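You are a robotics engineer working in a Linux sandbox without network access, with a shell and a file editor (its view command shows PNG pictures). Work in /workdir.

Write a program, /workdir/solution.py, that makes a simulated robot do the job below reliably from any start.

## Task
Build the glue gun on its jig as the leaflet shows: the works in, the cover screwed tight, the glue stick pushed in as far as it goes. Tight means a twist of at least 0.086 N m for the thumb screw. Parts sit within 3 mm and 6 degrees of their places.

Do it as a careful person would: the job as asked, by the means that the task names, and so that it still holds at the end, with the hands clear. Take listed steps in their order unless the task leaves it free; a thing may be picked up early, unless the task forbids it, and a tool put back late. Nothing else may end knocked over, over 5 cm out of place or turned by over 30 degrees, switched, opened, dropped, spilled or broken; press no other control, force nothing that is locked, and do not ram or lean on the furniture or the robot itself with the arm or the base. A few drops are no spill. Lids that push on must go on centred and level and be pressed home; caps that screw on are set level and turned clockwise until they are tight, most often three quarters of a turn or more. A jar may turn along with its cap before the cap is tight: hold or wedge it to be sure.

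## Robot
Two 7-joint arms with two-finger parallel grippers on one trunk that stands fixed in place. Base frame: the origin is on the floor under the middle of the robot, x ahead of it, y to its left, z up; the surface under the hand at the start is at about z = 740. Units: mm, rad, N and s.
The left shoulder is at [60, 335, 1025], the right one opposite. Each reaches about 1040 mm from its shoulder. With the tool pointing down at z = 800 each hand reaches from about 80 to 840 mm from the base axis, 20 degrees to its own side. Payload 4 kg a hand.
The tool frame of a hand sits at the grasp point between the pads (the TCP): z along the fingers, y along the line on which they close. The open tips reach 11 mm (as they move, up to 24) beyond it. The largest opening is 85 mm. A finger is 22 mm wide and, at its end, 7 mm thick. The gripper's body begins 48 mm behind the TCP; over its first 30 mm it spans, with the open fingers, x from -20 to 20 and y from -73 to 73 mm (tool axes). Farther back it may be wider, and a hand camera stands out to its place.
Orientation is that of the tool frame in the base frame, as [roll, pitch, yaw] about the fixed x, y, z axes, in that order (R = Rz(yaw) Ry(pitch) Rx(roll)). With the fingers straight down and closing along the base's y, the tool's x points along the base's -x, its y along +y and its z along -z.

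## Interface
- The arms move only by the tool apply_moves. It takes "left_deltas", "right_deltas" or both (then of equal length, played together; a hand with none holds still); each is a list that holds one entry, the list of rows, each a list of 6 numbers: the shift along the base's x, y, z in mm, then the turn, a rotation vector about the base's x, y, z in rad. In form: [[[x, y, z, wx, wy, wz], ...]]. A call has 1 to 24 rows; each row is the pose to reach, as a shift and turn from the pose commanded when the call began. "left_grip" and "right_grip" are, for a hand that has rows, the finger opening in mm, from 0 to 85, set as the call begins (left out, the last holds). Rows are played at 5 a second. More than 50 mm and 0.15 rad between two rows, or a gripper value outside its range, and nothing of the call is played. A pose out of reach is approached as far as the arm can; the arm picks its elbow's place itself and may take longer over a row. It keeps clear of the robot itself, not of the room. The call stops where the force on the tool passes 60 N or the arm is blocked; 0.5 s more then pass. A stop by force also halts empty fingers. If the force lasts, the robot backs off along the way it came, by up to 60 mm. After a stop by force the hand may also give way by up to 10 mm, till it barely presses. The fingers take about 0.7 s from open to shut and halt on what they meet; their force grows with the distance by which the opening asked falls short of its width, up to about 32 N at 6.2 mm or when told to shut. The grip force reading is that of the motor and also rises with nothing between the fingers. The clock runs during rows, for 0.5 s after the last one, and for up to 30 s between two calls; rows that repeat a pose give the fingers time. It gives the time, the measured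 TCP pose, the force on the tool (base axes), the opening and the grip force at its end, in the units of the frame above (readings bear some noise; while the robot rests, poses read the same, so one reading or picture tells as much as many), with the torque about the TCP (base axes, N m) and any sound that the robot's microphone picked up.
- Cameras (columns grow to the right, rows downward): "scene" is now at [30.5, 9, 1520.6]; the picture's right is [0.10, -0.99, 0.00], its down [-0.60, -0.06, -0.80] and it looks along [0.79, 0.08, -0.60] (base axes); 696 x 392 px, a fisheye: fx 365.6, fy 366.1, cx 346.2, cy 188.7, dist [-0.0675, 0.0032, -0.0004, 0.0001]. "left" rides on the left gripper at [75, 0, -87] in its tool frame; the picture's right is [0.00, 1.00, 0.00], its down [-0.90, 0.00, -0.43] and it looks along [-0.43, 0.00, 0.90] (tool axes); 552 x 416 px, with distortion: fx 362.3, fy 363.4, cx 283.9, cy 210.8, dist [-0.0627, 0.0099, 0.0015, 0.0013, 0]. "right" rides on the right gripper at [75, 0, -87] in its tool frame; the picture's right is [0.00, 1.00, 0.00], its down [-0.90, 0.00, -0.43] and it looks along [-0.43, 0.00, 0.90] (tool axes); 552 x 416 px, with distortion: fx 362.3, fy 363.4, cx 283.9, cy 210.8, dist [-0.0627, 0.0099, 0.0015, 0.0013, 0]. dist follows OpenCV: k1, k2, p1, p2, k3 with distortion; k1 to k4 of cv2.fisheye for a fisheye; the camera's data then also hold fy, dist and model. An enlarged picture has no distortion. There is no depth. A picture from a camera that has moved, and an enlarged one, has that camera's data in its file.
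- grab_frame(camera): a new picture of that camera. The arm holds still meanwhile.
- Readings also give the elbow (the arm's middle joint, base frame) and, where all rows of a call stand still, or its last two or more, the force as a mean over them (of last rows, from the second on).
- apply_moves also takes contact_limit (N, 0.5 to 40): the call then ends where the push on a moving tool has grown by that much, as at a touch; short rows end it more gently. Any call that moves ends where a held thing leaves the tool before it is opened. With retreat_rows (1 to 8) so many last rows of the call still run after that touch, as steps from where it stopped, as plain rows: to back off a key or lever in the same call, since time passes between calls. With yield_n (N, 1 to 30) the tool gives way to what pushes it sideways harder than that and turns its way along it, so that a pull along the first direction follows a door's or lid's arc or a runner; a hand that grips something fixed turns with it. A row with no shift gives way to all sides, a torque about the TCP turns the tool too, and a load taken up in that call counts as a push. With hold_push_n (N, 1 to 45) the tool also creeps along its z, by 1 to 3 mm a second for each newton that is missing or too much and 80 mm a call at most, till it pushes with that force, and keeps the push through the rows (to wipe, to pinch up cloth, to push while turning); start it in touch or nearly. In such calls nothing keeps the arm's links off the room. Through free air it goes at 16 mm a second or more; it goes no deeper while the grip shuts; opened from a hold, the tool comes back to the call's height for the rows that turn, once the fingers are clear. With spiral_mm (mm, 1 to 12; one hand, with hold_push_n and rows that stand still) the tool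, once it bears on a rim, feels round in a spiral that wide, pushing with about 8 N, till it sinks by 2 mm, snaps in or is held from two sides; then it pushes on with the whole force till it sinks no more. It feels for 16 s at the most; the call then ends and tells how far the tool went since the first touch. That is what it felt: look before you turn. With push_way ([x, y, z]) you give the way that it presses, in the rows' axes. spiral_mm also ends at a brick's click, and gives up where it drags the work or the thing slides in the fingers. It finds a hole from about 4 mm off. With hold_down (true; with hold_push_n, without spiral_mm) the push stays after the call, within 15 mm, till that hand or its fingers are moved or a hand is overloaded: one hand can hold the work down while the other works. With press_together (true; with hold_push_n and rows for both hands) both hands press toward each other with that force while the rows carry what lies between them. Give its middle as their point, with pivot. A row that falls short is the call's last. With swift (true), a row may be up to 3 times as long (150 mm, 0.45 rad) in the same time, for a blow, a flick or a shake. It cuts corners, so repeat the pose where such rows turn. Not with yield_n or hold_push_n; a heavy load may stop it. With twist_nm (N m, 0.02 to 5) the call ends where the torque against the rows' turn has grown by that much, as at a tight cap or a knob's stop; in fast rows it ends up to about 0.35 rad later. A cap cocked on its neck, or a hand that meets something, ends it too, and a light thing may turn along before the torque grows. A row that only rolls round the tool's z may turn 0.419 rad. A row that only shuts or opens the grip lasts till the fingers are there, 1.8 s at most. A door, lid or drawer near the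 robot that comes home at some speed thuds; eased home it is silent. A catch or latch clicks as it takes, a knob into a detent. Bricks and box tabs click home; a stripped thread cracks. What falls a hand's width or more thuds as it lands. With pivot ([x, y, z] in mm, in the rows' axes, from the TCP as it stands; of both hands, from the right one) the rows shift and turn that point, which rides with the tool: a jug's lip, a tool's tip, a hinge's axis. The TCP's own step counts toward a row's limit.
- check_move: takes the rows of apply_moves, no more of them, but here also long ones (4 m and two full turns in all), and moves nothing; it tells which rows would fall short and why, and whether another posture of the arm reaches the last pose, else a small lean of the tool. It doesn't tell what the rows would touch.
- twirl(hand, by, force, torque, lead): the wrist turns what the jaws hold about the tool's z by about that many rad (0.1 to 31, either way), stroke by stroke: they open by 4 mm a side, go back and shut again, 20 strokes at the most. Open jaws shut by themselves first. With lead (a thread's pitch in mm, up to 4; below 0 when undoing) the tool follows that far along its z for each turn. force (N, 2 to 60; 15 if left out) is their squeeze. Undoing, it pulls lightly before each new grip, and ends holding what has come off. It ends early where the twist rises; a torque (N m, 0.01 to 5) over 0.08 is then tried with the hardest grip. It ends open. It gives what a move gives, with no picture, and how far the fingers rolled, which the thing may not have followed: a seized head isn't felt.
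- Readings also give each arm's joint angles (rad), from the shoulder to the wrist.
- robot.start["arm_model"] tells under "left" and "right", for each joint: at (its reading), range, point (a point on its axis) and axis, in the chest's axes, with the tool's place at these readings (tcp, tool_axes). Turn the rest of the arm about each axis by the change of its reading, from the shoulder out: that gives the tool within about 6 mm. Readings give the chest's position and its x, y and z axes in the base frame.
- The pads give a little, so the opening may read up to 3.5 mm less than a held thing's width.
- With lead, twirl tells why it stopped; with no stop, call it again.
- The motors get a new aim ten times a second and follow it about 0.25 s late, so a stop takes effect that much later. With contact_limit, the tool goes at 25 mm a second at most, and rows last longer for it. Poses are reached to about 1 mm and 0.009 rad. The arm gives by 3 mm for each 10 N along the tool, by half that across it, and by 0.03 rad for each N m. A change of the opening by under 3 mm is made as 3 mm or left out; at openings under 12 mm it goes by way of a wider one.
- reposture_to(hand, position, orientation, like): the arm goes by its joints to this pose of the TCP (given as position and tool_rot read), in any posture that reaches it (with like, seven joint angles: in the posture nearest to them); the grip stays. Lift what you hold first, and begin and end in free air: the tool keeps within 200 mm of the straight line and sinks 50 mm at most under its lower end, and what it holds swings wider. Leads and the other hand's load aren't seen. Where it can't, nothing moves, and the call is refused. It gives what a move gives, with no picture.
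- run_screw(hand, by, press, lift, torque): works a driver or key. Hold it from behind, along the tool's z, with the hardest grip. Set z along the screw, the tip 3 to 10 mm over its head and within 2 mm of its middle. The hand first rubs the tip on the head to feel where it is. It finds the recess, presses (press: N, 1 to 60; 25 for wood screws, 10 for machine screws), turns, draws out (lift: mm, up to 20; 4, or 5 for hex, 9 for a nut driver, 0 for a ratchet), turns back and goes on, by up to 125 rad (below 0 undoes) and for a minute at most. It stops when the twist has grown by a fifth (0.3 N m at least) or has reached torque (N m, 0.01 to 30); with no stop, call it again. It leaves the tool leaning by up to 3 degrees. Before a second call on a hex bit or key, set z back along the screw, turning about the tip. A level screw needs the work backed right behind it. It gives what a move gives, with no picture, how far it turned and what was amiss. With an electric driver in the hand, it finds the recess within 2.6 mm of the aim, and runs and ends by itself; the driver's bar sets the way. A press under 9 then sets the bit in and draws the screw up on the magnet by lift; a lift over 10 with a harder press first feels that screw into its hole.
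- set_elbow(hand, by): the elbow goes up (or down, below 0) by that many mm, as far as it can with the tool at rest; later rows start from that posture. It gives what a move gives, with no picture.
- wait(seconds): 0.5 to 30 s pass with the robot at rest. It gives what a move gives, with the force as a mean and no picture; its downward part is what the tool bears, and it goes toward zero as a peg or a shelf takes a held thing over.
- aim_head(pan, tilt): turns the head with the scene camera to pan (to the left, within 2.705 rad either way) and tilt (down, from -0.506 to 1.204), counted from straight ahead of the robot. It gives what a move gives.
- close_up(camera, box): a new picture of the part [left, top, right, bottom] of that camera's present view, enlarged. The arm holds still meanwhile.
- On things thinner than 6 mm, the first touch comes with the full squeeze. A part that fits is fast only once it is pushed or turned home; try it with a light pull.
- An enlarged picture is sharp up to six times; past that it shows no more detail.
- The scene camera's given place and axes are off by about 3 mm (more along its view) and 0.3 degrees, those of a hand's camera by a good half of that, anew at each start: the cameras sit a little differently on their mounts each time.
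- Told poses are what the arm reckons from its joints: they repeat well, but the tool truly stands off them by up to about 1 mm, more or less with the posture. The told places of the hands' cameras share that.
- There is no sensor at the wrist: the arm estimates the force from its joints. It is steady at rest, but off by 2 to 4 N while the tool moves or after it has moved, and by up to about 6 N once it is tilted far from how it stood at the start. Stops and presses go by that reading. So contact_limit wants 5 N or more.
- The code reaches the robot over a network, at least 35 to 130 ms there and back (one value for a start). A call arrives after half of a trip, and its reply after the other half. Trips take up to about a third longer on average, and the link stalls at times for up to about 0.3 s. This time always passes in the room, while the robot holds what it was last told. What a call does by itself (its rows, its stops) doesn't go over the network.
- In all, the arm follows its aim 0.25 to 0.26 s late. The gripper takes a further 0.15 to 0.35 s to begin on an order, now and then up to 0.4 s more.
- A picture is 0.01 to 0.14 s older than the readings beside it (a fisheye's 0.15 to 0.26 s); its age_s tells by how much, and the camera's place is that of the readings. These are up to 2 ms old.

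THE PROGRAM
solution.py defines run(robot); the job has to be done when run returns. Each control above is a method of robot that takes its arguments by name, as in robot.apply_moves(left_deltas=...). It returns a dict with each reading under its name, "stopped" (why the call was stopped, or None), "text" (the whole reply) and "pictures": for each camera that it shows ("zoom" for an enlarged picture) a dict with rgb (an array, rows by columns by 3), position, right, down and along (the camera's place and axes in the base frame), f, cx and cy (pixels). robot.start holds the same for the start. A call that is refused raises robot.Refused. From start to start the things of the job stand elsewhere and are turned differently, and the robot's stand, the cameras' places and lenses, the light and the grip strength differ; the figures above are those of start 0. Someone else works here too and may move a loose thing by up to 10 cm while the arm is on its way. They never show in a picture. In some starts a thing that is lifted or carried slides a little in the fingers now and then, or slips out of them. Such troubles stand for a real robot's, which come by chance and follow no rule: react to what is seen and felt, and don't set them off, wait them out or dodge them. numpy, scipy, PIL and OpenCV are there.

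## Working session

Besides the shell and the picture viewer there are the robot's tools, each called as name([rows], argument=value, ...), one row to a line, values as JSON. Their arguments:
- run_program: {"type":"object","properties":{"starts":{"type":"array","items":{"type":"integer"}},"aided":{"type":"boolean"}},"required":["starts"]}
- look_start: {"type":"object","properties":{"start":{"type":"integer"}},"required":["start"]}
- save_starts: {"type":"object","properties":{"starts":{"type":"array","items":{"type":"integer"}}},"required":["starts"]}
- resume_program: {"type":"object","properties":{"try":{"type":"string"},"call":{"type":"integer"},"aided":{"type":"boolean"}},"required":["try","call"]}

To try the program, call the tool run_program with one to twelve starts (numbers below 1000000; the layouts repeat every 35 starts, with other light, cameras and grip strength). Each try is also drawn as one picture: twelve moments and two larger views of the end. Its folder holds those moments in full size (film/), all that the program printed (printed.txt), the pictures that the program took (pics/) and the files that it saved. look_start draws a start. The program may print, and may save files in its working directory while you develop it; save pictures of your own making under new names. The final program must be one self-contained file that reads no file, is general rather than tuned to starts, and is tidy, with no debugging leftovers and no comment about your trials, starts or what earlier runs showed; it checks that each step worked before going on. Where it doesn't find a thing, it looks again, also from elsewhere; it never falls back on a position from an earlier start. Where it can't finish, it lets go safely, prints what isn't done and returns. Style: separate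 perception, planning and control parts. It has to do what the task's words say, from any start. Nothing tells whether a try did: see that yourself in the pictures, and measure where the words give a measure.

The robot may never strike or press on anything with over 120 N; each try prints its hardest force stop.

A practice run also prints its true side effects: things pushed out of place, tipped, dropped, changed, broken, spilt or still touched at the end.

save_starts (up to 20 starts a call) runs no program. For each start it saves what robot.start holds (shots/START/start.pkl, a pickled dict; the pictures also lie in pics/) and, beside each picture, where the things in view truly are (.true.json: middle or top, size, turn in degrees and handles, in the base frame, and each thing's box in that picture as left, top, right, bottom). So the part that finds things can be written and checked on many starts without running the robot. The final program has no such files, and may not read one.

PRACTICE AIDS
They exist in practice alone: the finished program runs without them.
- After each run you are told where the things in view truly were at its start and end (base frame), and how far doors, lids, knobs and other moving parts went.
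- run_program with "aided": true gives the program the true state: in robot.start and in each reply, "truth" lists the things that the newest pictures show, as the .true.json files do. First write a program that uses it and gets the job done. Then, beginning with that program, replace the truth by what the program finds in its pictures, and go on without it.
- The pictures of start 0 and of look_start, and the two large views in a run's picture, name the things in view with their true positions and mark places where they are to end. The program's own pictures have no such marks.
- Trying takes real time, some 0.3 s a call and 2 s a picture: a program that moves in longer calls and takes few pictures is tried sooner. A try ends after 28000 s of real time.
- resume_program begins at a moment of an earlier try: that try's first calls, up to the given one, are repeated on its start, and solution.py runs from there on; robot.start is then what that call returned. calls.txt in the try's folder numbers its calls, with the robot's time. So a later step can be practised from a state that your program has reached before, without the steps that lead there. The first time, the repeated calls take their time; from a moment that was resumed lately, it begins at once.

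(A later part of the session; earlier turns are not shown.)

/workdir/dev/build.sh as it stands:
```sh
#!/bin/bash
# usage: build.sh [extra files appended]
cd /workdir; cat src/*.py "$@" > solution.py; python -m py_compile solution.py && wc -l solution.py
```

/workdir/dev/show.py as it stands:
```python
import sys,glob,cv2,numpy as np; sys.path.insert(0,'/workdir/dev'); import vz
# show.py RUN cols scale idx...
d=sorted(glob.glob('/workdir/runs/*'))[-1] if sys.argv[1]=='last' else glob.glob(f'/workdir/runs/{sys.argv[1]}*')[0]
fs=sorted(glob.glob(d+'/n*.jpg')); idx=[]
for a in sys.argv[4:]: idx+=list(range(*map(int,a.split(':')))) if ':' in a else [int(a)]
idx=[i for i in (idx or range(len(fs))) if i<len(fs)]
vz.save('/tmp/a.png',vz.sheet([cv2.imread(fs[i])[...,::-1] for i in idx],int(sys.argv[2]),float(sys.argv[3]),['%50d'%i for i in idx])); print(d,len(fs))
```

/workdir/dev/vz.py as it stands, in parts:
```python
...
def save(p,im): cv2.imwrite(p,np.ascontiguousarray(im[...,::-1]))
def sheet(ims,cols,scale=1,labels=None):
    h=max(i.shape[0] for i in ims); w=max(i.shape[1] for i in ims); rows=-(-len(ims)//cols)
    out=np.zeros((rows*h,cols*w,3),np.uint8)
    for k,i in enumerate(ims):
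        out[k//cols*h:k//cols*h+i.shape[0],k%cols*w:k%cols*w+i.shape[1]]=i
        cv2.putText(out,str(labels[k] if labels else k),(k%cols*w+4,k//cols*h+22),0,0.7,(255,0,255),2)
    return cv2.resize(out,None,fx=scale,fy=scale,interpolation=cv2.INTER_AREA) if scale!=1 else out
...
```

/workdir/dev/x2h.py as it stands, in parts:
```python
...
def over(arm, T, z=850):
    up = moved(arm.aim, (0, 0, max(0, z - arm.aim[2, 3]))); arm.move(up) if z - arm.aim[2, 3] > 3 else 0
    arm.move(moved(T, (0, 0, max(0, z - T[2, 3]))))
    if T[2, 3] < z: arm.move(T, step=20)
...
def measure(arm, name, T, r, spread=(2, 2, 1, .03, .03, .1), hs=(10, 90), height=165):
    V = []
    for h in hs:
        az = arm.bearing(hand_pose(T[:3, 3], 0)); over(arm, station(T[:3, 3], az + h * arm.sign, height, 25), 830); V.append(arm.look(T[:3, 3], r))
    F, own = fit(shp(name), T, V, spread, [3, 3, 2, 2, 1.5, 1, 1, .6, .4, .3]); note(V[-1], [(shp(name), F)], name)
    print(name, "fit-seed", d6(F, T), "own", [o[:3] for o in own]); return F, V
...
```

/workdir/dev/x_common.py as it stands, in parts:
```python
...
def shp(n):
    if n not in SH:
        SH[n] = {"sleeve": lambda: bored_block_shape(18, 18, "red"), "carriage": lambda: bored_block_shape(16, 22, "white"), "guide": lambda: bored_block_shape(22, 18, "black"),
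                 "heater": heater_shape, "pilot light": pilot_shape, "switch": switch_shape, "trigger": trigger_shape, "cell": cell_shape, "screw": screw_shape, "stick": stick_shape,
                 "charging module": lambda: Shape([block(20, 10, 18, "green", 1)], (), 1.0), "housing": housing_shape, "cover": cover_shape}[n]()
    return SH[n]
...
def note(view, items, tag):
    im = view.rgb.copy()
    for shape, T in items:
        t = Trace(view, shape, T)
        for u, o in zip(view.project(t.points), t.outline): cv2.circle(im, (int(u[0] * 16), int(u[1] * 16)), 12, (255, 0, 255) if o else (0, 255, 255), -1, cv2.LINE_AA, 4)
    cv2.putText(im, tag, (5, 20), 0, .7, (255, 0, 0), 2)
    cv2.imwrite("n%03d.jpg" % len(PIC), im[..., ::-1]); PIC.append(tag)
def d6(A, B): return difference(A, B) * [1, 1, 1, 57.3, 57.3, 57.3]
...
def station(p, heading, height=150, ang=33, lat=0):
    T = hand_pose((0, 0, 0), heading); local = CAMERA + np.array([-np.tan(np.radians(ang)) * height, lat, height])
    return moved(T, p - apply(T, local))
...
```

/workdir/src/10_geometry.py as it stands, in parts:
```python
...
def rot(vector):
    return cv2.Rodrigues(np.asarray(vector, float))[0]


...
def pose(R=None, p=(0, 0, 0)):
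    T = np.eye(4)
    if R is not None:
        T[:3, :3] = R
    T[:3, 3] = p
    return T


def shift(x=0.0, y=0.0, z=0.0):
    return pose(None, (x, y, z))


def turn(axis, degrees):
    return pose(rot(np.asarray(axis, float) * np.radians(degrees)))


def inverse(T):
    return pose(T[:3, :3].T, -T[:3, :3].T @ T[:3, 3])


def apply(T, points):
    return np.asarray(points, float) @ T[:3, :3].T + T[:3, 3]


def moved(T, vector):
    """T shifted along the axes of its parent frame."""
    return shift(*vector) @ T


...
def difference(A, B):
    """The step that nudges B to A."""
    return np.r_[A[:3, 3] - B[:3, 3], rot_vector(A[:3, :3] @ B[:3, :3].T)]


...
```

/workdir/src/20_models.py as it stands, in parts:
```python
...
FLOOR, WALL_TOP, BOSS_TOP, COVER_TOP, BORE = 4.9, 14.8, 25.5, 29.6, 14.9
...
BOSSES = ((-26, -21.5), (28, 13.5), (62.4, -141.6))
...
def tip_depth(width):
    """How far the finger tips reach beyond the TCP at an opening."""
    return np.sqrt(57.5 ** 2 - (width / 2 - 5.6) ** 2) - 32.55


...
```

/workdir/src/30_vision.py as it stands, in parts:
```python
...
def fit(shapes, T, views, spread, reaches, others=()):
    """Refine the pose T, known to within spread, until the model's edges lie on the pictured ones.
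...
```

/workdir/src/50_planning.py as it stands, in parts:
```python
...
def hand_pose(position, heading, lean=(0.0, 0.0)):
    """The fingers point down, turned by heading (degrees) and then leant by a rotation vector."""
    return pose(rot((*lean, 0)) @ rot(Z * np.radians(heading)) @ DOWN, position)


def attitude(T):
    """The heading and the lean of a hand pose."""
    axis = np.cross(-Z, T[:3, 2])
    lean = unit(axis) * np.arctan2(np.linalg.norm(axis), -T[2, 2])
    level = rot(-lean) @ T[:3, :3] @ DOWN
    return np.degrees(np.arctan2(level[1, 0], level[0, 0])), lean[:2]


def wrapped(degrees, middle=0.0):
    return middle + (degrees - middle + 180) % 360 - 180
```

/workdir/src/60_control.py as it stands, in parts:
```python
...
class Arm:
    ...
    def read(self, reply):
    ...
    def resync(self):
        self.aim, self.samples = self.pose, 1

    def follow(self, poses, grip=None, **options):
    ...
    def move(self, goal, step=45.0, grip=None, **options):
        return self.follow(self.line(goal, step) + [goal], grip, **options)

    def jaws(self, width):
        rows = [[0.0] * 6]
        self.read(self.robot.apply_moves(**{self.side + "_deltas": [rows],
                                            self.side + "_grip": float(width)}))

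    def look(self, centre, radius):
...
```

resume_program(try="016_start6", call=280)

```text
start 6: the program ran to its end; ended at 437 s after 33 calls; force stops 0; side effects: none; picture: runs/020_start6/film.png
truly, at the start (base frame, mm): heater middle [753.0, 282.0, 758.0], turned -90.0 degrees; red stick sleeve middle [641.0, 361.0, 758.0], turned -4.0 degrees; white feed carriage middle [702.0, 325.0, 758.0], turned 71.0 degrees; black stick guide middle [711.0, 253.0, 758.0], turned -26.0 degrees; glue gun trigger middle [511.0, 240.0, 748.0], turned 92.0 degrees; power switch middle [747.0, 389.0, 762.0], turned 112.0 degrees; pilot light module middle [774.0, 371.0, 761.0], turned -89.0 degrees; battery cell middle [623.0, 311.0, 757.0], turned -90.0 degrees; charging module middle [671.0, 369.0, 757.0], turned -98.0 degrees; glue gun cover middle [666.0, -179.0, 755.0], turned -90.0 degrees; long glue stick middle [799.0, -175.0, 763.0], turned -90.0 degrees; thumb screw middle [741.0, -66.0, 748.0], turned -43.0 degrees; thumb screw middle [593.0, -145.0, 761.0], turned -90.0 degrees; thumb screw middle [504.0, -222.0, 748.0], turned -67.0 degrees; right gun parts board middle [688.0, -175.0, 752.0], turned -90.0 degrees; left gun parts board middle [678.0, 310.0, 748.0], turned -90.0 degrees
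truly, at the end (base frame, mm): heater middle [740.0, 148.0, 767.0], turned -89.0 degrees; red stick sleeve middle [741.0, 99.0, 767.0], turned 90.0 degrees; white feed carriage middle [740.0, 68.0, 767.0], turned 89.0 degrees; black stick guide middle [739.0, 18.0, 767.0], turned 89.0 degrees; glue gun trigger middle [688.0, 70.0, 765.0], turned -88.0 degrees; power switch middle [715.0, 25.0, 771.0], turned 89.0 degrees; pilot light module middle [719.0, 48.0, 770.0], turned -91.0 degrees; battery cell middle [666.0, 22.0, 766.0], turned 100.0 degrees; glue gun cover middle [673.0, 71.0, 776.0], turned -90.0 degrees; long glue stick middle [799.0, -175.0, 763.0], turned -90.0 degrees; thumb screw middle [741.0, -66.0, 748.0], turned -43.0 degrees; glue gun housing middle [673.0, 73.0, 765.0], turned -91.0 degrees; glue gun jig middle [678.0, 80.0, 750.0], turned -90.0 degrees; right gun parts board middle [688.0, -175.0, 752.0], turned -90.0 degrees; glue gun leaflet middle [929.0, 46.0, 873.0], turned -91.0 degrees; left gun parts board middle [678.0, 310.0, 748.0], turned -90.0 degrees
in hand [ 0.    0.36 -0.04  0.14 -0.8   0.03] gun [ 0.03  0.32  0.04 -0.    0.   -0.02]
hover [-1.08  0.17 19.42  0.11 -0.11  0.04]
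descent True [-0.25 -0.28  1.01  0.29  0.16  0.04] [-2.   1.4  1.6]
at 0 0 [-0.45 -0.41  1.34  0.18  0.13  0.04] [-1.8  1.5  0.9] [-0.08, -0.26, -0.14]
at 1 0 [ 0.25 -0.51  0.94  0.18  0.13  0.04] [-1.9  1.6  0.9] [-0.21, -0.32, -0.05]
at 1 1 [ 0.65  0.38  1.14  0.18  0.13 -0.07] [-1.9  1.   0.2] [-0.14, -0.28, -0.05]
at 0 1 [-0.75  0.59  1.44  0.18  0.13  0.04] [-1.2  0.5 -0.4] [0.0, -0.05, -0.04]
at -1 1 [-1.03  0.08  1.46  0.2   0.02 -0.07] [-0.8  0.9 -0.2] [0.04, -0.1, -0.03]
at -1 0 [-0.85 -0.78  1.01  0.29  0.16  0.04] [-0.4  1.1 -0.8] [-0.05, -0.15, -0.09]
at -1 -1 [-0.73 -1.02  0.96  0.2   0.02 -0.07] [-0.6  1.1 -0.7] [-0.19, -0.24, -0.22]
at 0 -1 [-0.82 -0.98  0.93  0.31  0.04  0.04] [ 0.5  2.8 -1.2] [0.06, -0.13, -0.11]
at 1 -1 [ 0.25 -1.01  0.74  0.18  0.13  0.04] [-2.5  0.8 -1. ] [-0.13, -0.24, 0.09]
at 2 0 [ 1.06 -0.77  0.71  0.29  0.16  0.15] [-3.1  1.6 -1.7] [-0.11, -0.12, 0.03]
at 2 2 [ 1.32  0.67  1.01  0.16  0.25 -0.07] [-5.4 -0.5 -1.4] [-0.16, -0.14, -0.19]
at 0 2 [ 0.55  1.28  1.14  0.18  0.13 -0.07] [-1.3 -0.5 -2. ] [0.01, -0.09, -0.12]
at -2 2 [-1.    0.92  1.46  0.33 -0.07 -0.08] [ 1.7  0.7 -2.7] [0.05, -0.04, -0.15]
at -2 0 [-1.1  -0.71  1.59  0.22 -0.09 -0.07] [ 2.9  1.4 -2.4] [0.02, -0.03, -0.04]
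at -2 -2 [-0.96 -1.09  1.87  0.43  0.01  0.09] [ 4.5  4.3 -3.4] [0.05, 0.09, 0.06]
at 0 -2 [-0.59 -1.03  1.37  0.23  0.15  0.21] [-0.2  3.6 -2.8] [-0.1, 0.06, 0.06]
at 2 -2 [ 0.12 -1.31  1.21  0.29  0.16  0.32] [-2.6  3.4 -1.3] [-0.15, 0.04, 0.16]
at 0 0 [-0.07 -1.16  1.16  0.2   0.02 -0.02] [-0.6  1.7 -1.7] [-0.14, -0.09, 0.03]
descent False [ 0.12 -0.87  0.46  0.2   0.02 -0.13] [-2.   0.5  5.3] [-0.21, 0.1, -0.02]
   cover [ 0.38 -0.68  0.71  0.14  0.84  0.03]
cover [ 0.41 -0.87  0.25  0.01  1.32  0.03]
```

```bash
cd /workdir && grep -n -A5 "charging" runs/015_start6/printed.txt | cut -c1-200; ls runs/015_start6/n*.jpg | wc -l; python - <<'E'
import glob,cv2,sys,numpy as np
sys.path.insert(0,'dev'); import vz
a=sorted(glob.glob('runs/015_start6/n*.jpg')); b=sorted(glob.glob('runs/020_start6/n*.jpg'))
ims=[cv2.imread(f)[...,::-1] for f in [a[-7],a[-6],a[-2],a[-1],b[1],b[2]]]
vz.save('/tmp/a.png',vz.sheet(ims,3,1))
E
```

```text
49:charging module fit-seed [-0.08  0.3  -0.37  0.62  2.26  1.37] own [array([ 0.09, -0.03,  0.01]), array([-0.09,  0.04, -0.02])]
50- picked None err [-0.5   0.09 -0.56 -0.16 -0.03  0.03] w 10.1 19.7 call heading 83
51- in hand [ 0.48  0.02  0.1   0.05  0.14 -0.09] gun [ 0.17 -0.16  0.53  0.07  0.1   0.17]
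52- before descent [-0.09  0.   13.11 -0.15 -0.09 -0.06] [-1.  -0.7  2. ]
53- descent False [ 0.01 -0.7   2.51 -0.15 -0.09 -0.06] [-2.9  0.6 10.1] 10.1
54- seated [-0.56 -0.36 -0.03  0.02 -2.45 -1.24]
31
```

View /tmp/a.png

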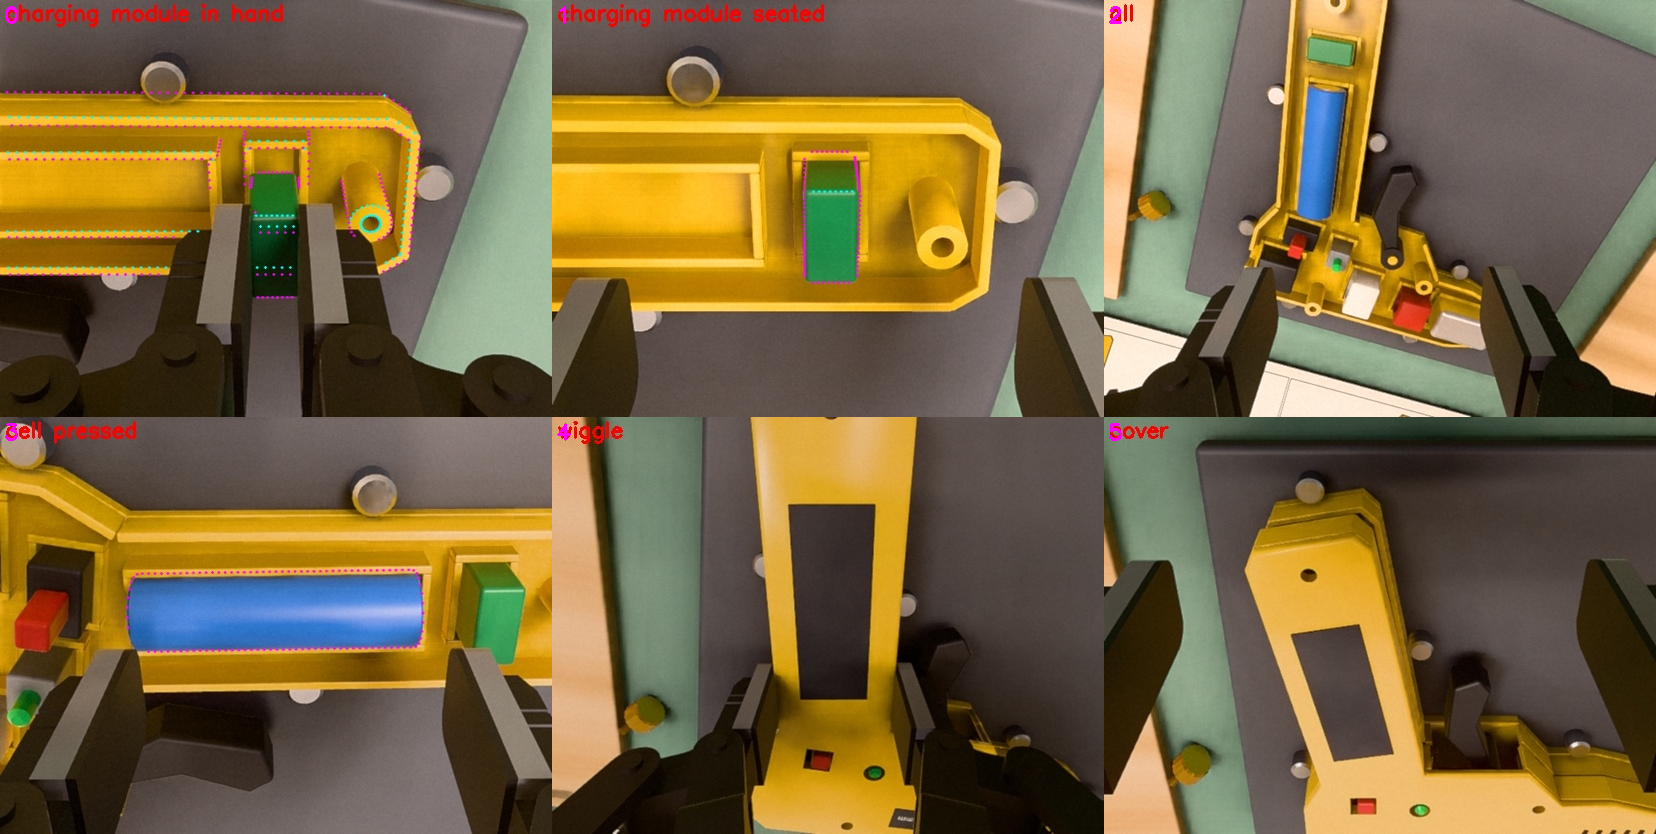

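```bash
cd /workdir && cat > dev/x5.py <<'E'
def tail(r): return [l for l in r["text"].split("\n") if not l.startswith(("left", "right", "time", "chest", "head"))]
def run(robot):
    L, R = Arm(robot, "left"), Arm(robot, "right"); L.mount = shift(.46, .54, .01) @ pose(rot(np.radians([-.04, .01, .11]))); L.jaws(85)
    R.mount = shift(1.28, 1.74, 2.18) @ pose(rot(np.radians([-.12, 0, .1]))); gun0 = shift(739.7, 71.7, 751.9) @ turn(Z, -90); S = shift(z=COVER_TOP)
    R.move(moved(R.aim, (0, -100, 100)))
    gun, _ = measure(L, "housing", gun0, 110, (2, 2, 1, .005, .005, .02), (40, 130), 200); over(L, hand_pose((400, 420, 1050), 0))
    G = shift(45.5, -55, -9) @ turn(Z, 10.5) @ hand_pose((0, 0, tip_depth(42)), 90); rel = inverse(G)
    over(R, moved(gun @ S @ inverse(rel), (0, 0, 24)), 845)
    def check(tag):
        v = R.look(apply(gun, (45, -70, 30)), 85); v.slack = v.slack * .01
        P, _ = fit(shp("cover"), R.pose @ rel, [v], (1, 1, .5, .02, .02, .02), [3, 2, 1.5, 1, 1, .6, .4, .3]); note(v, [], tag); print("   cover", tag, d6(P, gun @ S), [round((P @ shift(*b))[2, 3] - (gun @ S)[2, 3], 1) for b in BOSSES]); return P
    P = check("in hand"); rel = inverse(R.pose) @ P; goal = gun @ S @ inverse(rel)
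    R.move(moved(goal, (0, 0, 20))); print("hover", d6(R.pose @ rel, gun @ S))
    st = R.move(moved(goal, (0, 0, -2)), step=3, contact_limit=7); print("descent", bool(st), d6(R.pose @ rel, gun @ S), R.force); check("down")
    c = gun @ shift(*BOSSES[1])
    for amp in (.6, 1.2):
        R.follow([moved(c @ turn(Z, a * amp) @ inverse(c) @ goal, (0, 0, -1)) for a in (0, .5, 1, .5, 0, -.5, -1, -.5, 0, 0)], contact_limit=25); print("sweep", d6(R.pose @ rel, gun @ S), R.force, R.reply["right_ft_torque"], tail(R.reply)); check("swept")
    R.jaws(52); R.move(moved(R.aim, (0, 0, 30)), step=10); R.jaws(85)
    V = []
    for h, c in ((0, (40, -80, 15)), (20, (0, -20, 15))):
        c = apply(gun, c); over(R, station(c, h, 170, 45), 830); V.append(R.look(c, 80))
    C, _ = fit(shp("cover"), gun @ S, V, (2, 2, 2, .02, .02, .03), [4, 3, 2, 2, 1, 1, .5, .3]); print("cover", d6(C, gun @ S)); note(V[0], [], "cover"); note(V[1], [], "cover"); print(repr(gun.round(4)), repr(C.round(4)))
E
dev/build.sh dev/x_common.py dev/x2h.py dev/x5.py
```

```text
700 solution.py
```

resume_program(try="016_start6", call=280)

```text
start 6: the program ran to its end; ended at 441 s after 25 calls; force stops 0; side effects: none; picture: runs/021_start6/film.png
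truly, at the start (base frame, mm): heater middle [753.0, 282.0, 758.0], turned -90.0 degrees; red stick sleeve middle [641.0, 361.0, 758.0], turned -4.0 degrees; white feed carriage middle [702.0, 325.0, 758.0], turned 71.0 degrees; black stick guide middle [711.0, 253.0, 758.0], turned -26.0 degrees; glue gun trigger middle [511.0, 240.0, 748.0], turned 92.0 degrees; power switch middle [747.0, 389.0, 762.0], turned 112.0 degrees; pilot light module middle [774.0, 371.0, 761.0], turned -89.0 degrees; battery cell middle [623.0, 311.0, 757.0], turned -90.0 degrees; charging module middle [671.0, 369.0, 757.0], turned -98.0 degrees; glue gun cover middle [666.0, -179.0, 755.0], turned -90.0 degrees; long glue stick middle [799.0, -175.0, 763.0], turned -90.0 degrees; thumb screw middle [741.0, -66.0, 748.0], turned -43.0 degrees; thumb screw middle [593.0, -145.0, 761.0], turned -90.0 degrees; thumb screw middle [504.0, -222.0, 748.0], turned -67.0 degrees; right gun parts board middle [688.0, -175.0, 752.0], turned -90.0 degrees; left gun parts board middle [678.0, 310.0, 748.0], turned -90.0 degrees
truly, at the end (base frame, mm): heater middle [741.0, 148.0, 767.0], turned -90.0 degrees; red stick sleeve middle [740.0, 99.0, 767.0], turned 90.0 degrees; white feed carriage middle [740.0, 68.0, 767.0], turned 89.0 degrees; black stick guide middle [740.0, 18.0, 767.0], turned 90.0 degrees; glue gun trigger middle [688.0, 70.0, 765.0], turned -88.0 degrees; power switch middle [716.0, 25.0, 771.0], turned 90.0 degrees; pilot light module middle [719.0, 48.0, 770.0], turned -90.0 degrees; battery cell middle [666.0, 22.0, 766.0], turned 100.0 degrees; glue gun cover middle [674.0, 73.0, 774.0], turned -91.0 degrees; long glue stick middle [799.0, -175.0, 763.0], turned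 -90.0 degrees; thumb screw middle [741.0, -66.0, 748.0], turned -43.0 degrees; glue gun housing middle [673.0, 73.0, 765.0], turned -90.0 degrees; glue gun jig middle [678.0, 80.0, 750.0], turned -90.0 degrees; right gun parts board middle [688.0, -175.0, 752.0], turned -90.0 degrees; glue gun leaflet middle [929.0, 46.0, 873.0], turned -91.0 degrees; left gun parts board middle [678.0, 310.0, 748.0], turned -90.0 degrees
housing fit-seed [ 0.59 -0.44 -0.14 -0.08 -0.25 -0.7 ] own [array([-0.06,  0.15, -0.03]), array([ 0.06, -0.15,  0.02])]
   cover in hand [-0.05 -0.17 24.48  0.01 -0.85  0.11] [np.float64(24.0), np.float64(24.8), np.float64(21.8)]
hover [-0.84 -0.15 19.24  0.1  -0.02  0.11]
descent False [-0.34 -0.35  1.44  0.1  -0.02  0.11] [-1.9 -0.2  3.8]
   cover down [-0.6  -0.2   1.04  0.93  1.15  0.18] [np.float64(1.8), np.float64(0.4), np.float64(2.4)]
sweep [ 0.9   0.27 -0.23  0.12 -0.14 -0.29] [-4.2 -1.2  4.3] [0.07, -0.32, 0.01] []
   cover swept [ 0.83  0.55  0.09 -0.27 -0.27 -0.06] [np.float64(-0.3), np.float64(0.4), np.float64(-0.8)]
sweep [ 1.21  0.02 -0.28  0.02 -0.27 -0.52] [-1.5  0.6  3.2] [-0.12, -0.3, 0.05] []
   cover swept [ 0.99  0.49 -0.04 -0.24 -0.34 -0.06] [np.float64(-0.4), np.float64(0.2), np.float64(-1.2)]
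cover [ 0.46  0.47 -0.14  0.04  0.41 -0.09]
array([[ -0.01,   1.  ,  -0.  , 740.29],
       [ -1.  ,  -0.01,   0.  ,  71.26],
       [  0.  ,   0.  ,   1.  , 751.76],
       [  0.  ,   0.  ,   0.  ,   1.  ]]) array([[ -0.01,   1.  ,   0.  , 740.62],
       [ -1.  ,  -0.01,   0.  ,  71.77],
       [  0.  ,  -0.  ,   1.  , 781.22],
       [  0.  ,   0.  ,   0.  ,   1.  ]])
```

```bash
cd /workdir && tail -2 runs/021_start6/calls.txt
cat > dev/x6.py <<'E'
def tail(r): return [l for l in r["text"].split("\n") if not l.startswith(("left", "right", "time", "chest", "head"))]
def run(robot):
    L, R = Arm(robot, "left"), Arm(robot, "right")
    R.mount = shift(1.28, 1.74, 2.18) @ pose(rot(np.radians([-.12, 0, .1]))); C = shift(740.6, 71.8, 781.4) @ turn(Z, -90.79)
    T, V = measure(R, "screw", shift(593, -145, 768), 22, (2, 2, 1, .01, .01, .001)); G = hand_pose((0, 0, -3 + tip_depth(16)), 0); pick = hand_pose(T[:3, 3] + G[:3, 3], -90); print("rack screw", T[:3, 3])
    R.jaws(28); over(R, moved(pick, (0, 0, 25)), 830); R.move(pick, step=8, contact_limit=8); R.jaws(0); print("screw", R.width); rel = inverse(R.pose) @ T
    R.move(moved(R.aim, (0, 0, 30)), step=10); top = C @ shift(*BOSSES[2], 4.5); top = pose(T[:3, :3], top[:3, 3]); over(R, moved(top @ inverse(rel), (0, 0, 20)), 845)
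    v = R.look(apply(top, (0, 0, 5)), 35); v.slack = v.slack * .01
    P, _ = fit(shp("screw"), R.pose @ rel, [v], (1, 1, .4, .02, .02, .001), [2, 1.5, 1, 1, .6, .4, .3]); C2, _ = fit(shp("cover"), C, [v], (1, 1, .4, .002, .002, .002), [2, 1.5, 1, 1, .6, .4, .3], [(shp("screw"), P, 1)])
    note(v, [(shp("screw"), P), (shp("cover"), C2)], "screw in hand"); print("in hand", d6(P, R.pose @ rel), d6(C2, C)); rel = inverse(R.pose) @ P
    top = pose(T[:3, :3], (C2 @ shift(*BOSSES[2], 4.5))[:3, 3]); goal = top @ inverse(rel)
    R.move(moved(goal, (0, 0, 16))); st = R.move(moved(goal, (0, 0, 0)), step=2, contact_limit=6); print("down", bool(st), d6(R.pose @ rel, top)[:3], R.force)
    def height(tag):
        nonlocal P
        v = R.look(apply(top, (0, 0, 5)), 25); v.slack = v.slack * .01
        P, _ = fit(shp("screw"), P, [v], (.3, .3, 3, .01, .01, .001), [4, 3, 2, 1.5, 1, 1, .6, .4, .3], [(shp("cover"), C2, 0)]); note(v, [(shp("screw"), P)], tag); print("  screw", tag, d6(P, top))
    P = R.pose @ rel; height("set")
    for i in range(4):
        r = R.read(robot.twirl(hand="right", by=6.3, force=15, torque=0.12, lead=1.0)); print("twirl", r["time"], d6(R.pose @ rel, top), R.force, R.width, tail(r), [k for k in r if not k.startswith(("left", "right", "chest", "head"))]); R.resync(); height("twirl")
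E
dev/build.sh dev/x_common.py dev/x2h.py dev/x6.py
```

```text
304 440.9 s apply_moves
305 441.0 s close_up
697 solution.py
```

resume_program(try="021_start6", call=305)

```text
start 6: the program ran to its end; ended at 590 s after 25 calls; force stops 0; side effects: none; picture: runs/022_start6/film.png
truly, at the start (base frame, mm): heater middle [753.0, 282.0, 758.0], turned -90.0 degrees; red stick sleeve middle [641.0, 361.0, 758.0], turned -4.0 degrees; white feed carriage middle [702.0, 325.0, 758.0], turned 71.0 degrees; black stick guide middle [711.0, 253.0, 758.0], turned -26.0 degrees; glue gun trigger middle [511.0, 240.0, 748.0], turned 92.0 degrees; power switch middle [747.0, 389.0, 762.0], turned 112.0 degrees; pilot light module middle [774.0, 371.0, 761.0], turned -89.0 degrees; battery cell middle [623.0, 311.0, 757.0], turned -90.0 degrees; charging module middle [671.0, 369.0, 757.0], turned -98.0 degrees; glue gun cover middle [666.0, -179.0, 755.0], turned -90.0 degrees; long glue stick middle [799.0, -175.0, 763.0], turned -90.0 degrees; thumb screw middle [741.0, -66.0, 748.0], turned -43.0 degrees; thumb screw middle [593.0, -145.0, 761.0], turned -90.0 degrees; thumb screw middle [504.0, -222.0, 748.0], turned -67.0 degrees; right gun parts board middle [688.0, -175.0, 752.0], turned -90.0 degrees; left gun parts board middle [678.0, 310.0, 748.0], turned -90.0 degrees
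truly, at the end (base frame, mm): heater middle [740.0, 148.0, 767.0], turned -89.0 degrees; red stick sleeve middle [740.0, 99.0, 767.0], turned 90.0 degrees; white feed carriage middle [740.0, 68.0, 767.0], turned 89.0 degrees; black stick guide middle [739.0, 18.0, 767.0], turned 90.0 degrees; glue gun trigger middle [687.0, 70.0, 765.0], turned -88.0 degrees; power switch middle [715.0, 25.0, 771.0], turned 90.0 degrees; pilot light module middle [719.0, 48.0, 770.0], turned -90.0 degrees; battery cell middle [666.0, 22.0, 766.0], turned 100.0 degrees; glue gun cover middle [672.0, 72.0, 774.0], turned -90.0 degrees; thumb screw middle [598.0, 10.0, 781.0], turned -80.0 degrees; glue gun housing middle [673.0, 72.0, 765.0], turned -90.0 degrees; glue gun jig middle [678.0, 80.0, 750.0], turned -90.0 degrees; right gun parts board middle [688.0, -175.0, 752.0], turned -90.0 degrees; left gun parts board middle [678.0, 310.0, 748.0], turned -90.0 degrees; glue gun leaflet middle [929.0, 46.0, 873.0], turned -91.0 degrees; denim shorts middle [647.0, 664.0, 773.0], its own corners (two of the hem, then the upper outer ends) [[637.0, 618.0, 741.0], [767.0, 627.0, 741.0], [765.0, 732.0, 746.0], [617.0, 757.0, 742.0]], the middle of its top edge [723.0, 684.0, 741.0], 18% lying open
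screw fit-seed [-0.08  0.3   0.7   0.06 -0.01  0.  ] own [array([-0.09,  0.04, -0.01]), array([ 0.09, -0.03,  0.04])]
rack screw [ 592.92 -144.7   768.7 ]
screw 16.1
in hand [ 0.44  0.14 -0.1  -0.38  0.11  0.  ] [ 0.36  0.01 -0.25  0.04 -0.04  0.01]
down True [-0.12  0.16  9.78] [ 0.  -1.   0.2]
  screw set [-0.14  0.16 10.1  -0.01  0.01 -0.06]
twirl 483.2 [ -1.41  -1.72   8.97  -1.27  -1.21 178.72] [-1.2 -1.2 -2.4] 24.5 ['fingers rolled: 6.301', 'strokes: 3'] ['stopped', 'text', 'time', 'fingers rolled', 'strokes', 'pictures']
  screw twirl [-0.87  0.21  9.39 -0.01  0.05 -0.06]
twirl 527.8 [ -0.56   0.24   7.67  -1.45  -0.83 167.15] [-2.6 -0.5  0.3] 24.7 ['fingers rolled: 6.301', 'strokes: 5'] ['stopped', 'text', 'time', 'fingers rolled', 'strokes', 'pictures']
  screw twirl [-0.92  0.25  9.39 -0.01  0.06 -0.06]
twirl 558.9 [ -1.41  -0.42   7.27  -2.03  -0.66 166.23] [-2.2  0.3 -1.5] 24.7 ['fingers rolled: 6.301', 'strokes: 3'] ['stopped', 'text', 'time', 'fingers rolled', 'strokes', 'pictures']
  screw twirl [-0.89  0.2   9.12 -0.02  0.05 -0.06]
twirl 590.4 [ -1.32  -1.44   6.67  -2.01  -0.55 165.03] [ 0.2 -0.9 -0.5] 24.7 ['fingers rolled: 6.301', 'strokes: 3'] ['stopped', 'text', 'time', 'fingers rolled', 'strokes', 'pictures']
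  screw twirl [-0.74  0.19  8.95 -0.02  0.04 -0.06]
```

```bash
cd /workdir && python dev/show.py last 3 0.8 1:7; tail -12 runs/022_start6/calls.txt
```

```text
/workdir/runs/022_start6 7
319 458.0 s close_up
320 459.0 s apply_moves
321 460.8 s apply_moves
322 460.9 s close_up
323 483.2 s twirl
324 483.3 s close_up
325 527.8 s twirl
326 527.8 s close_up
327 558.9 s twirl
328 559.0 s close_up
329 590.4 s twirl
330 590.4 s close_up
```

View /tmp/a.png

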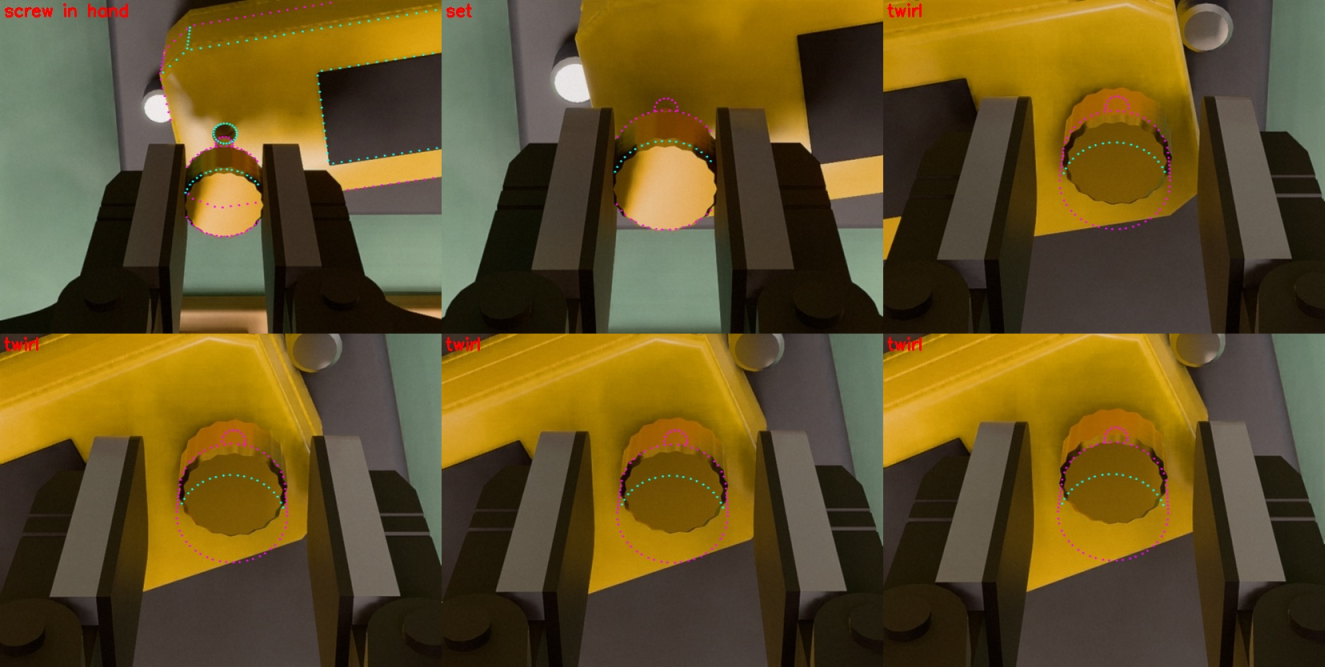

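```bash
cd /workdir && cat > dev/x7.py <<'E'
def tail(r): return [l for l in r["text"].split("\n") if not l.startswith(("left", "right", "time", "chest", "head"))]
def run(robot):
    L, R = Arm(robot, "left"), Arm(robot, "right")
    R.mount = shift(1.28, 1.74, 2.18) @ pose(rot(np.radians([-.12, 0, .1]))); top = np.array([598.3, 10.4, 781.4]); print(R.heading, R.pose[:3, 3], robot.start["right_joint angles"])
    R.heading = wrapped(R.heading, -180); R.move(hand_pose(top + (0, 0, 3.5 + tip_depth(16)), R.heading)); print(R.pose[:3, 3], R.reply["text"])
    for i in range(3):
        t = time.time(); r = R.read(robot.twirl(hand="right", by=9, force=15, torque=0.12, lead=0.7)); print("twirl", r["time"], time.time() - t, R.pose[:3, 3], attitude(R.pose), R.force, R.width, tail(r), r["right_ft_torque"]); R.resync()
        note(R.look(top + (0, 0, 5), 25), [], "twirl")
        if r["fingers rolled"] < 8.5: break
    print(r["text"])
E
dev/build.sh dev/x_common.py dev/x2h.py dev/x7.py
```

```text
688 solution.py
```

resume_program(try="022_start6", call=329)

```text
start 6: the program ran to its end; ended at 677 s after 5 calls; force stops 0; side effects: none; picture: runs/023_start6/film.png
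truly, at the start (base frame, mm): heater middle [753.0, 282.0, 758.0], turned -90.0 degrees; red stick sleeve middle [641.0, 361.0, 758.0], turned -4.0 degrees; white feed carriage middle [702.0, 325.0, 758.0], turned 71.0 degrees; black stick guide middle [711.0, 253.0, 758.0], turned -26.0 degrees; glue gun trigger middle [511.0, 240.0, 748.0], turned 92.0 degrees; power switch middle [747.0, 389.0, 762.0], turned 112.0 degrees; pilot light module middle [774.0, 371.0, 761.0], turned -89.0 degrees; battery cell middle [623.0, 311.0, 757.0], turned -90.0 degrees; charging module middle [671.0, 369.0, 757.0], turned -98.0 degrees; glue gun cover middle [666.0, -179.0, 755.0], turned -90.0 degrees; long glue stick middle [799.0, -175.0, 763.0], turned -90.0 degrees; thumb screw middle [741.0, -66.0, 748.0], turned -43.0 degrees; thumb screw middle [593.0, -145.0, 761.0], turned -90.0 degrees; thumb screw middle [504.0, -222.0, 748.0], turned -67.0 degrees; right gun parts board middle [688.0, -175.0, 752.0], turned -90.0 degrees; left gun parts board middle [678.0, 310.0, 748.0], turned -90.0 degrees
truly, at the end (base frame, mm): glue gun trigger middle [688.0, 70.0, 765.0], turned -88.0 degrees; power switch middle [715.0, 25.0, 771.0], turned 89.0 degrees; pilot light module middle [719.0, 48.0, 770.0], turned -91.0 degrees; glue gun cover middle [673.0, 73.0, 774.0], turned -91.0 degrees; thumb screw middle [598.0, 11.0, 779.0], turned 68.0 degrees; glue gun housing middle [673.0, 73.0, 765.0], turned -91.0 degrees; glue gun jig middle [678.0, 80.0, 750.0], turned -90.0 degrees; right gun parts board middle [688.0, -175.0, 752.0], turned -90.0 degrees; left gun parts board middle [678.0, 310.0, 748.0], turned -90.0 degrees; glue gun leaflet middle [929.0, 46.0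, 873.0], turned -91.0 degrees; denim shorts middle [647.0, 664.0, 773.0], its own corners (two of the hem, then the upper outer ends) [[637.0, 618.0, 741.0], [767.0, 627.0, 741.0], [765.0, 732.0, 746.0], [617.0, 757.0, 742.0]], the middle of its top edge [723.0, 684.0, 741.0], 18% lying open
75.08991569421283 [597.2   9.8 814. ] [0.752, 0.997, 0.431, 1.059, -0.386, 1.143, -2.176]
[597.7  10.6 809.1] time: 591.4
left_position: [399.5, 419.6, 1050.1]
left_tool_rot: [-3.138, -0.002, -3.138]
left_wrist_force: [-0.6, -0.1, -0.1]
left_ft_torque: [0.08, -0.05, -0.41]
left_width: 85.2
left_grasp_force: 0.1
left_joint angles: [-1.278, 0.574, -1.614, 1.695, 0.571, 1.491, 2.742]
left_elbow: [113.1, 547.1, 1381.9]
right_position: [597.7, 10.6, 809.1]
right_tool_rot: [-3.138, 0.002, -1.831]
right_wrist_force: [-0.6, -0.1, -2.0]
right_ft_torque: [0.06, -0.1, -0.02]
right_width: 24.7
right_grasp_force: 0.1
right_joint angles: [0.742, 1.012, 0.426, 1.04, -0.389, 1.159, -2.175]
right_elbow: [327.9, -92.0, 1246.0]
right joints allow a turn about the tool's z of: [1.047, -5.934]
chest position: [-0.2, 0.0, 1024.6]
chest axes: [[1.0, 0.0, 0.0], [0.0, 1.0, 0.0], [0.0, 0.0, 1.0]]
head pan, tilt: [-0.03, 0.73]
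twirl 634.9 86.32953715324402 [597.4   9.  808.2] (np.float64(99.2709681817456), array([ 0.  , -0.01])) [-0.7 -0.6 -1.1] 24.7 ['fingers rolled: 9.006', 'strokes: 4'] [0.16, 0.07, -0.06]
twirl 676.8 91.80757069587708 [597.1   9.4 807.3] (np.float64(78.70253880274545), array([-0.01, -0.01])) [ 0.  -0.8 -1.1] 24.7 ['fingers rolled: 7.208', 'strokes: 4', 'stopped: the twist at the wrist rose to the torque asked for'] [0.1, 0.05, -0.05]
time: 676.8
left_position: [399.5, 419.6, 1050.1]
left_tool_rot: [-3.138, -0.002, -3.138]
left_wrist_force: [-0.3, -0.2, 0.4]
left_mean force: [-0.29, -0.06, 0.47]
left_ft_torque: [0.05, 0.04, -0.23]
left_width: 85.2
left_grasp_force: 0.1
left_joint angles: [-1.278, 0.574, -1.614, 1.695, 0.572, 1.491, 2.742]
left_elbow: [113.1, 547.1, 1380.9]
right_position: [597.1, 9.4, 807.3]
right_tool_rot: [-3.133, -0.006, -1.768]
right_wrist_force: [0.0, -0.8, -1.1]
right_mean force: [-0.01, -0.9, -1.12]
right_ft_torque: [0.1, 0.05, -0.05]
right_width: 24.7
right_grasp_force: 0.1
right_joint angles: [0.744, 1.011, 0.417, 1.045, -0.375, 1.15, -2.122]
right_elbow: [327.9, -91.9, 1246.0]
chest position: [-0.2, 0.0, 1024.6]
chest axes: [[1.0, 0.0, 0.0], [0.0, 1.0, 0.0], [0.0, 0.0, 1.0]]
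head pan, tilt: [-0.03, 0.73]
fingers rolled: 7.208
strokes: 4
stopped: the twist at the wrist rose to the torque asked for
```

```bash
cd /workdir
cat > dev/x8.py <<'E'
def tail(r): return [l for l in r["text"].split("\n") if not l.startswith(("left", "right", "time", "chest", "head"))]
def run(robot):
    L, R = Arm(robot, "left"), Arm(robot, "right"); top = np.array([597.9, 10.5, 781.4]); R.heading = wrapped(R.heading, -180)
    h = R.heading + 120; R.move(hand_pose(top + (0, 0, 1.5 + tip_depth(16)), h)); R.jaws(0); print(R.width, R.force, R.reply["right_ft_torque"])
    for i in range(16):
        T = turn(Z, -3) @ pose(R.aim[:3, :3]); T[:3, 3] = R.aim[:3, 3]
        r = R.read(robot.apply_moves(right_deltas=[[difference(T, R.aim).tolist()]])); R.aim = T
        print(i, round(R.heading - h, 1), R.width, R.force, r["right_ft_torque"], tail(r))
        if abs(r["right_ft_torque"][2]) > .45: break
    R.jaws(25); note(R.look(top + (0, 0, 5), 25), [], "twirl")
E
dev/build.sh dev/x_common.py dev/x2h.py dev/x8.py; tail -2 runs/023_start6/calls.txt
```

```text
688 solution.py
333 676.8 s twirl
334 676.9 s close_up
```

resume_program(try="023_start6", call=334)

```text
start 6: the program ran to its end; ended at 696 s after 20 calls; force stops 0; side effects: none; picture: runs/024_start6/film.png
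truly, at the start (base frame, mm): heater middle [753.0, 282.0, 758.0], turned -90.0 degrees; red stick sleeve middle [641.0, 361.0, 758.0], turned -4.0 degrees; white feed carriage middle [702.0, 325.0, 758.0], turned 71.0 degrees; black stick guide middle [711.0, 253.0, 758.0], turned -26.0 degrees; glue gun trigger middle [511.0, 240.0, 748.0], turned 92.0 degrees; power switch middle [747.0, 389.0, 762.0], turned 112.0 degrees; pilot light module middle [774.0, 371.0, 761.0], turned -89.0 degrees; battery cell middle [623.0, 311.0, 757.0], turned -90.0 degrees; charging module middle [671.0, 369.0, 757.0], turned -98.0 degrees; glue gun cover middle [666.0, -179.0, 755.0], turned -90.0 degrees; long glue stick middle [799.0, -175.0, 763.0], turned -90.0 degrees; thumb screw middle [741.0, -66.0, 748.0], turned -43.0 degrees; thumb screw middle [593.0, -145.0, 761.0], turned -90.0 degrees; thumb screw middle [504.0, -222.0, 748.0], turned -67.0 degrees; right gun parts board middle [688.0, -175.0, 752.0], turned -90.0 degrees; left gun parts board middle [678.0, 310.0, 748.0], turned -90.0 degrees
truly, at the end (base frame, mm): glue gun trigger middle [688.0, 70.0, 765.0], turned -89.0 degrees; power switch middle [715.0, 25.0, 771.0], turned 89.0 degrees; glue gun cover middle [673.0, 73.0, 774.0], turned -91.0 degrees; long glue stick middle [799.0, -175.0, 763.0], turned -90.0 degrees; thumb screw middle [597.0, 11.0, 779.0], turned 64.0 degrees; glue gun housing middle [673.0, 73.0, 765.0], turned -91.0 degrees; glue gun jig middle [678.0, 80.0, 750.0], turned -90.0 degrees; right gun parts board middle [688.0, -175.0, 752.0], turned -90.0 degrees; left gun parts board middle [678.0, 310.0, 748.0], turned -90.0 degrees; glue gun leaflet middle [929.0, 46.0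, 873.0], turned -91.0 degrees; denim shorts middle [647.0, 664.0, 773.0], its own corners (two of the hem, then the upper outer ends) [[637.0, 618.0, 741.0], [767.0, 627.0, 741.0], [765.0, 732.0, 746.0], [617.0, 757.0, 742.0]], the middle of its top edge [723.0, 684.0, 741.0], 18% lying open
15.6 [-1.   0.2 -0.5] [0.02, -0.06, -0.06]
0 -2.5 15.6 [-1.   0.6 -1.3] [-0.02, 0.06, 0.18] []
1 -5.8 16.1 [-0.6  0.9 -2.2] [-0.02, -0.09, 0.05] []
2 -8.7 16.1 [-0.7 -0.8 -1.9] [0.18, -0.02, -0.02] []
3 -11.7 16.1 [ 0.   0.2 -1.5] [0.02, 0.26, 0.07] []
4 -14.9 16.1 [-0.7  0.1 -1.3] [0.14, -0.03, 0.11] []
5 -17.9 16.1 [-1.   0.7 -2.3] [-0.09, -0.13, -0.07] []
6 -21.0 16.1 [-0.2 -0.2 -1.8] [0.05, 0.02, 0.13] []
7 -24.0 15.6 [-0.9 -0.2 -2.4] [0.08, -0.02, 0.03] []
8 -26.7 15.6 [-1.7 -0.5 -0.9] [0.02, -0.2, 0.01] []
9 -29.7 15.6 [-1.8  0.  -0.5] [-0.01, -0.12, 0.01] []
10 -32.6 15.6 [-2.3 -1.1 -0.4] [0.2, -0.2, 0.08] []
11 -35.6 15.6 [-1.  -0.4 -0.1] [0.09, -0.05, 0.05] []
12 -38.8 16.1 [-1.3 -0.6 -0.8] [0.12, -0.18, 0.11] []
13 -41.7 16.1 [-2.2  0.1 -1.2] [0.06, -0.26, -0.02] []
14 -44.6 16.1 [-1.6  0.2 -1.3] [0.03, -0.16, -0.05] []
15 -47.8 16.1 [-1.8  0.8 -0.9] [0.0, -0.15, 0.08] []
```

```bash
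cd /workdir && cat > dev/x8.py <<'E'
def tail(r): return [l for l in r["text"].split("\n") if not l.startswith(("left", "right", "time", "chest", "head"))]
def run(robot):
    L, R = Arm(robot, "left"), Arm(robot, "right"); top = np.array([597.9, 10.5, 781.4]); R.heading = wrapped(R.heading, -180)
    def at(h, tilt, z): return shift(*(top + (0, 0, z))) @ hand_pose((0, 0, 0), h) @ turn(Y, tilt) @ shift(z=-tip_depth(16))
    def stroke(tilt, z, nm, step, span=60, h0=32):
        R.jaws(25); R.move(at(h0 + span / 2, tilt, z)); R.jaws(0); h = R.heading; t0 = R.reply["time"]
        st = R.follow([at(h0 + span / 2 - a, tilt, z) for a in np.arange(step, span + .1, step)], twist_nm=nm)
        print(f"tilt {tilt} z {z} nm {nm} step {step}", "STOP" if st else "free", round(R.heading - h, 1), R.width, R.force, R.reply["right_ft_torque"], round(R.reply["time"] - t0, 1), (st or "")[:150] if nm == .06 else "")
    R.move(moved(R.aim, (0, 0, 15))); R.move(at(62, 0, 15))
    for nm in (.06, .09, .12, .15, .2): stroke(0, 1.5, nm, 4)
    R.jaws(0); print([robot.wait(seconds=1)["right_ft_torque"][2] for i in range(6)])
    R.jaws(25); R.move(at(32, 0, 8)); R.move(at(32, -22, 8))
    for nm in (.06, .09, .12, .15): stroke(-22, 3.5, nm, 4)
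    R.jaws(25)
    for nm, step in ((.04, 4), (.06, 4), (.09, 4), (.06, 8), (.09, 8)): stroke(-22, 25, nm, step, 96)
E
dev/build.sh dev/x_common.py dev/x2h.py dev/x8.py
```

```text
693 solution.py
```

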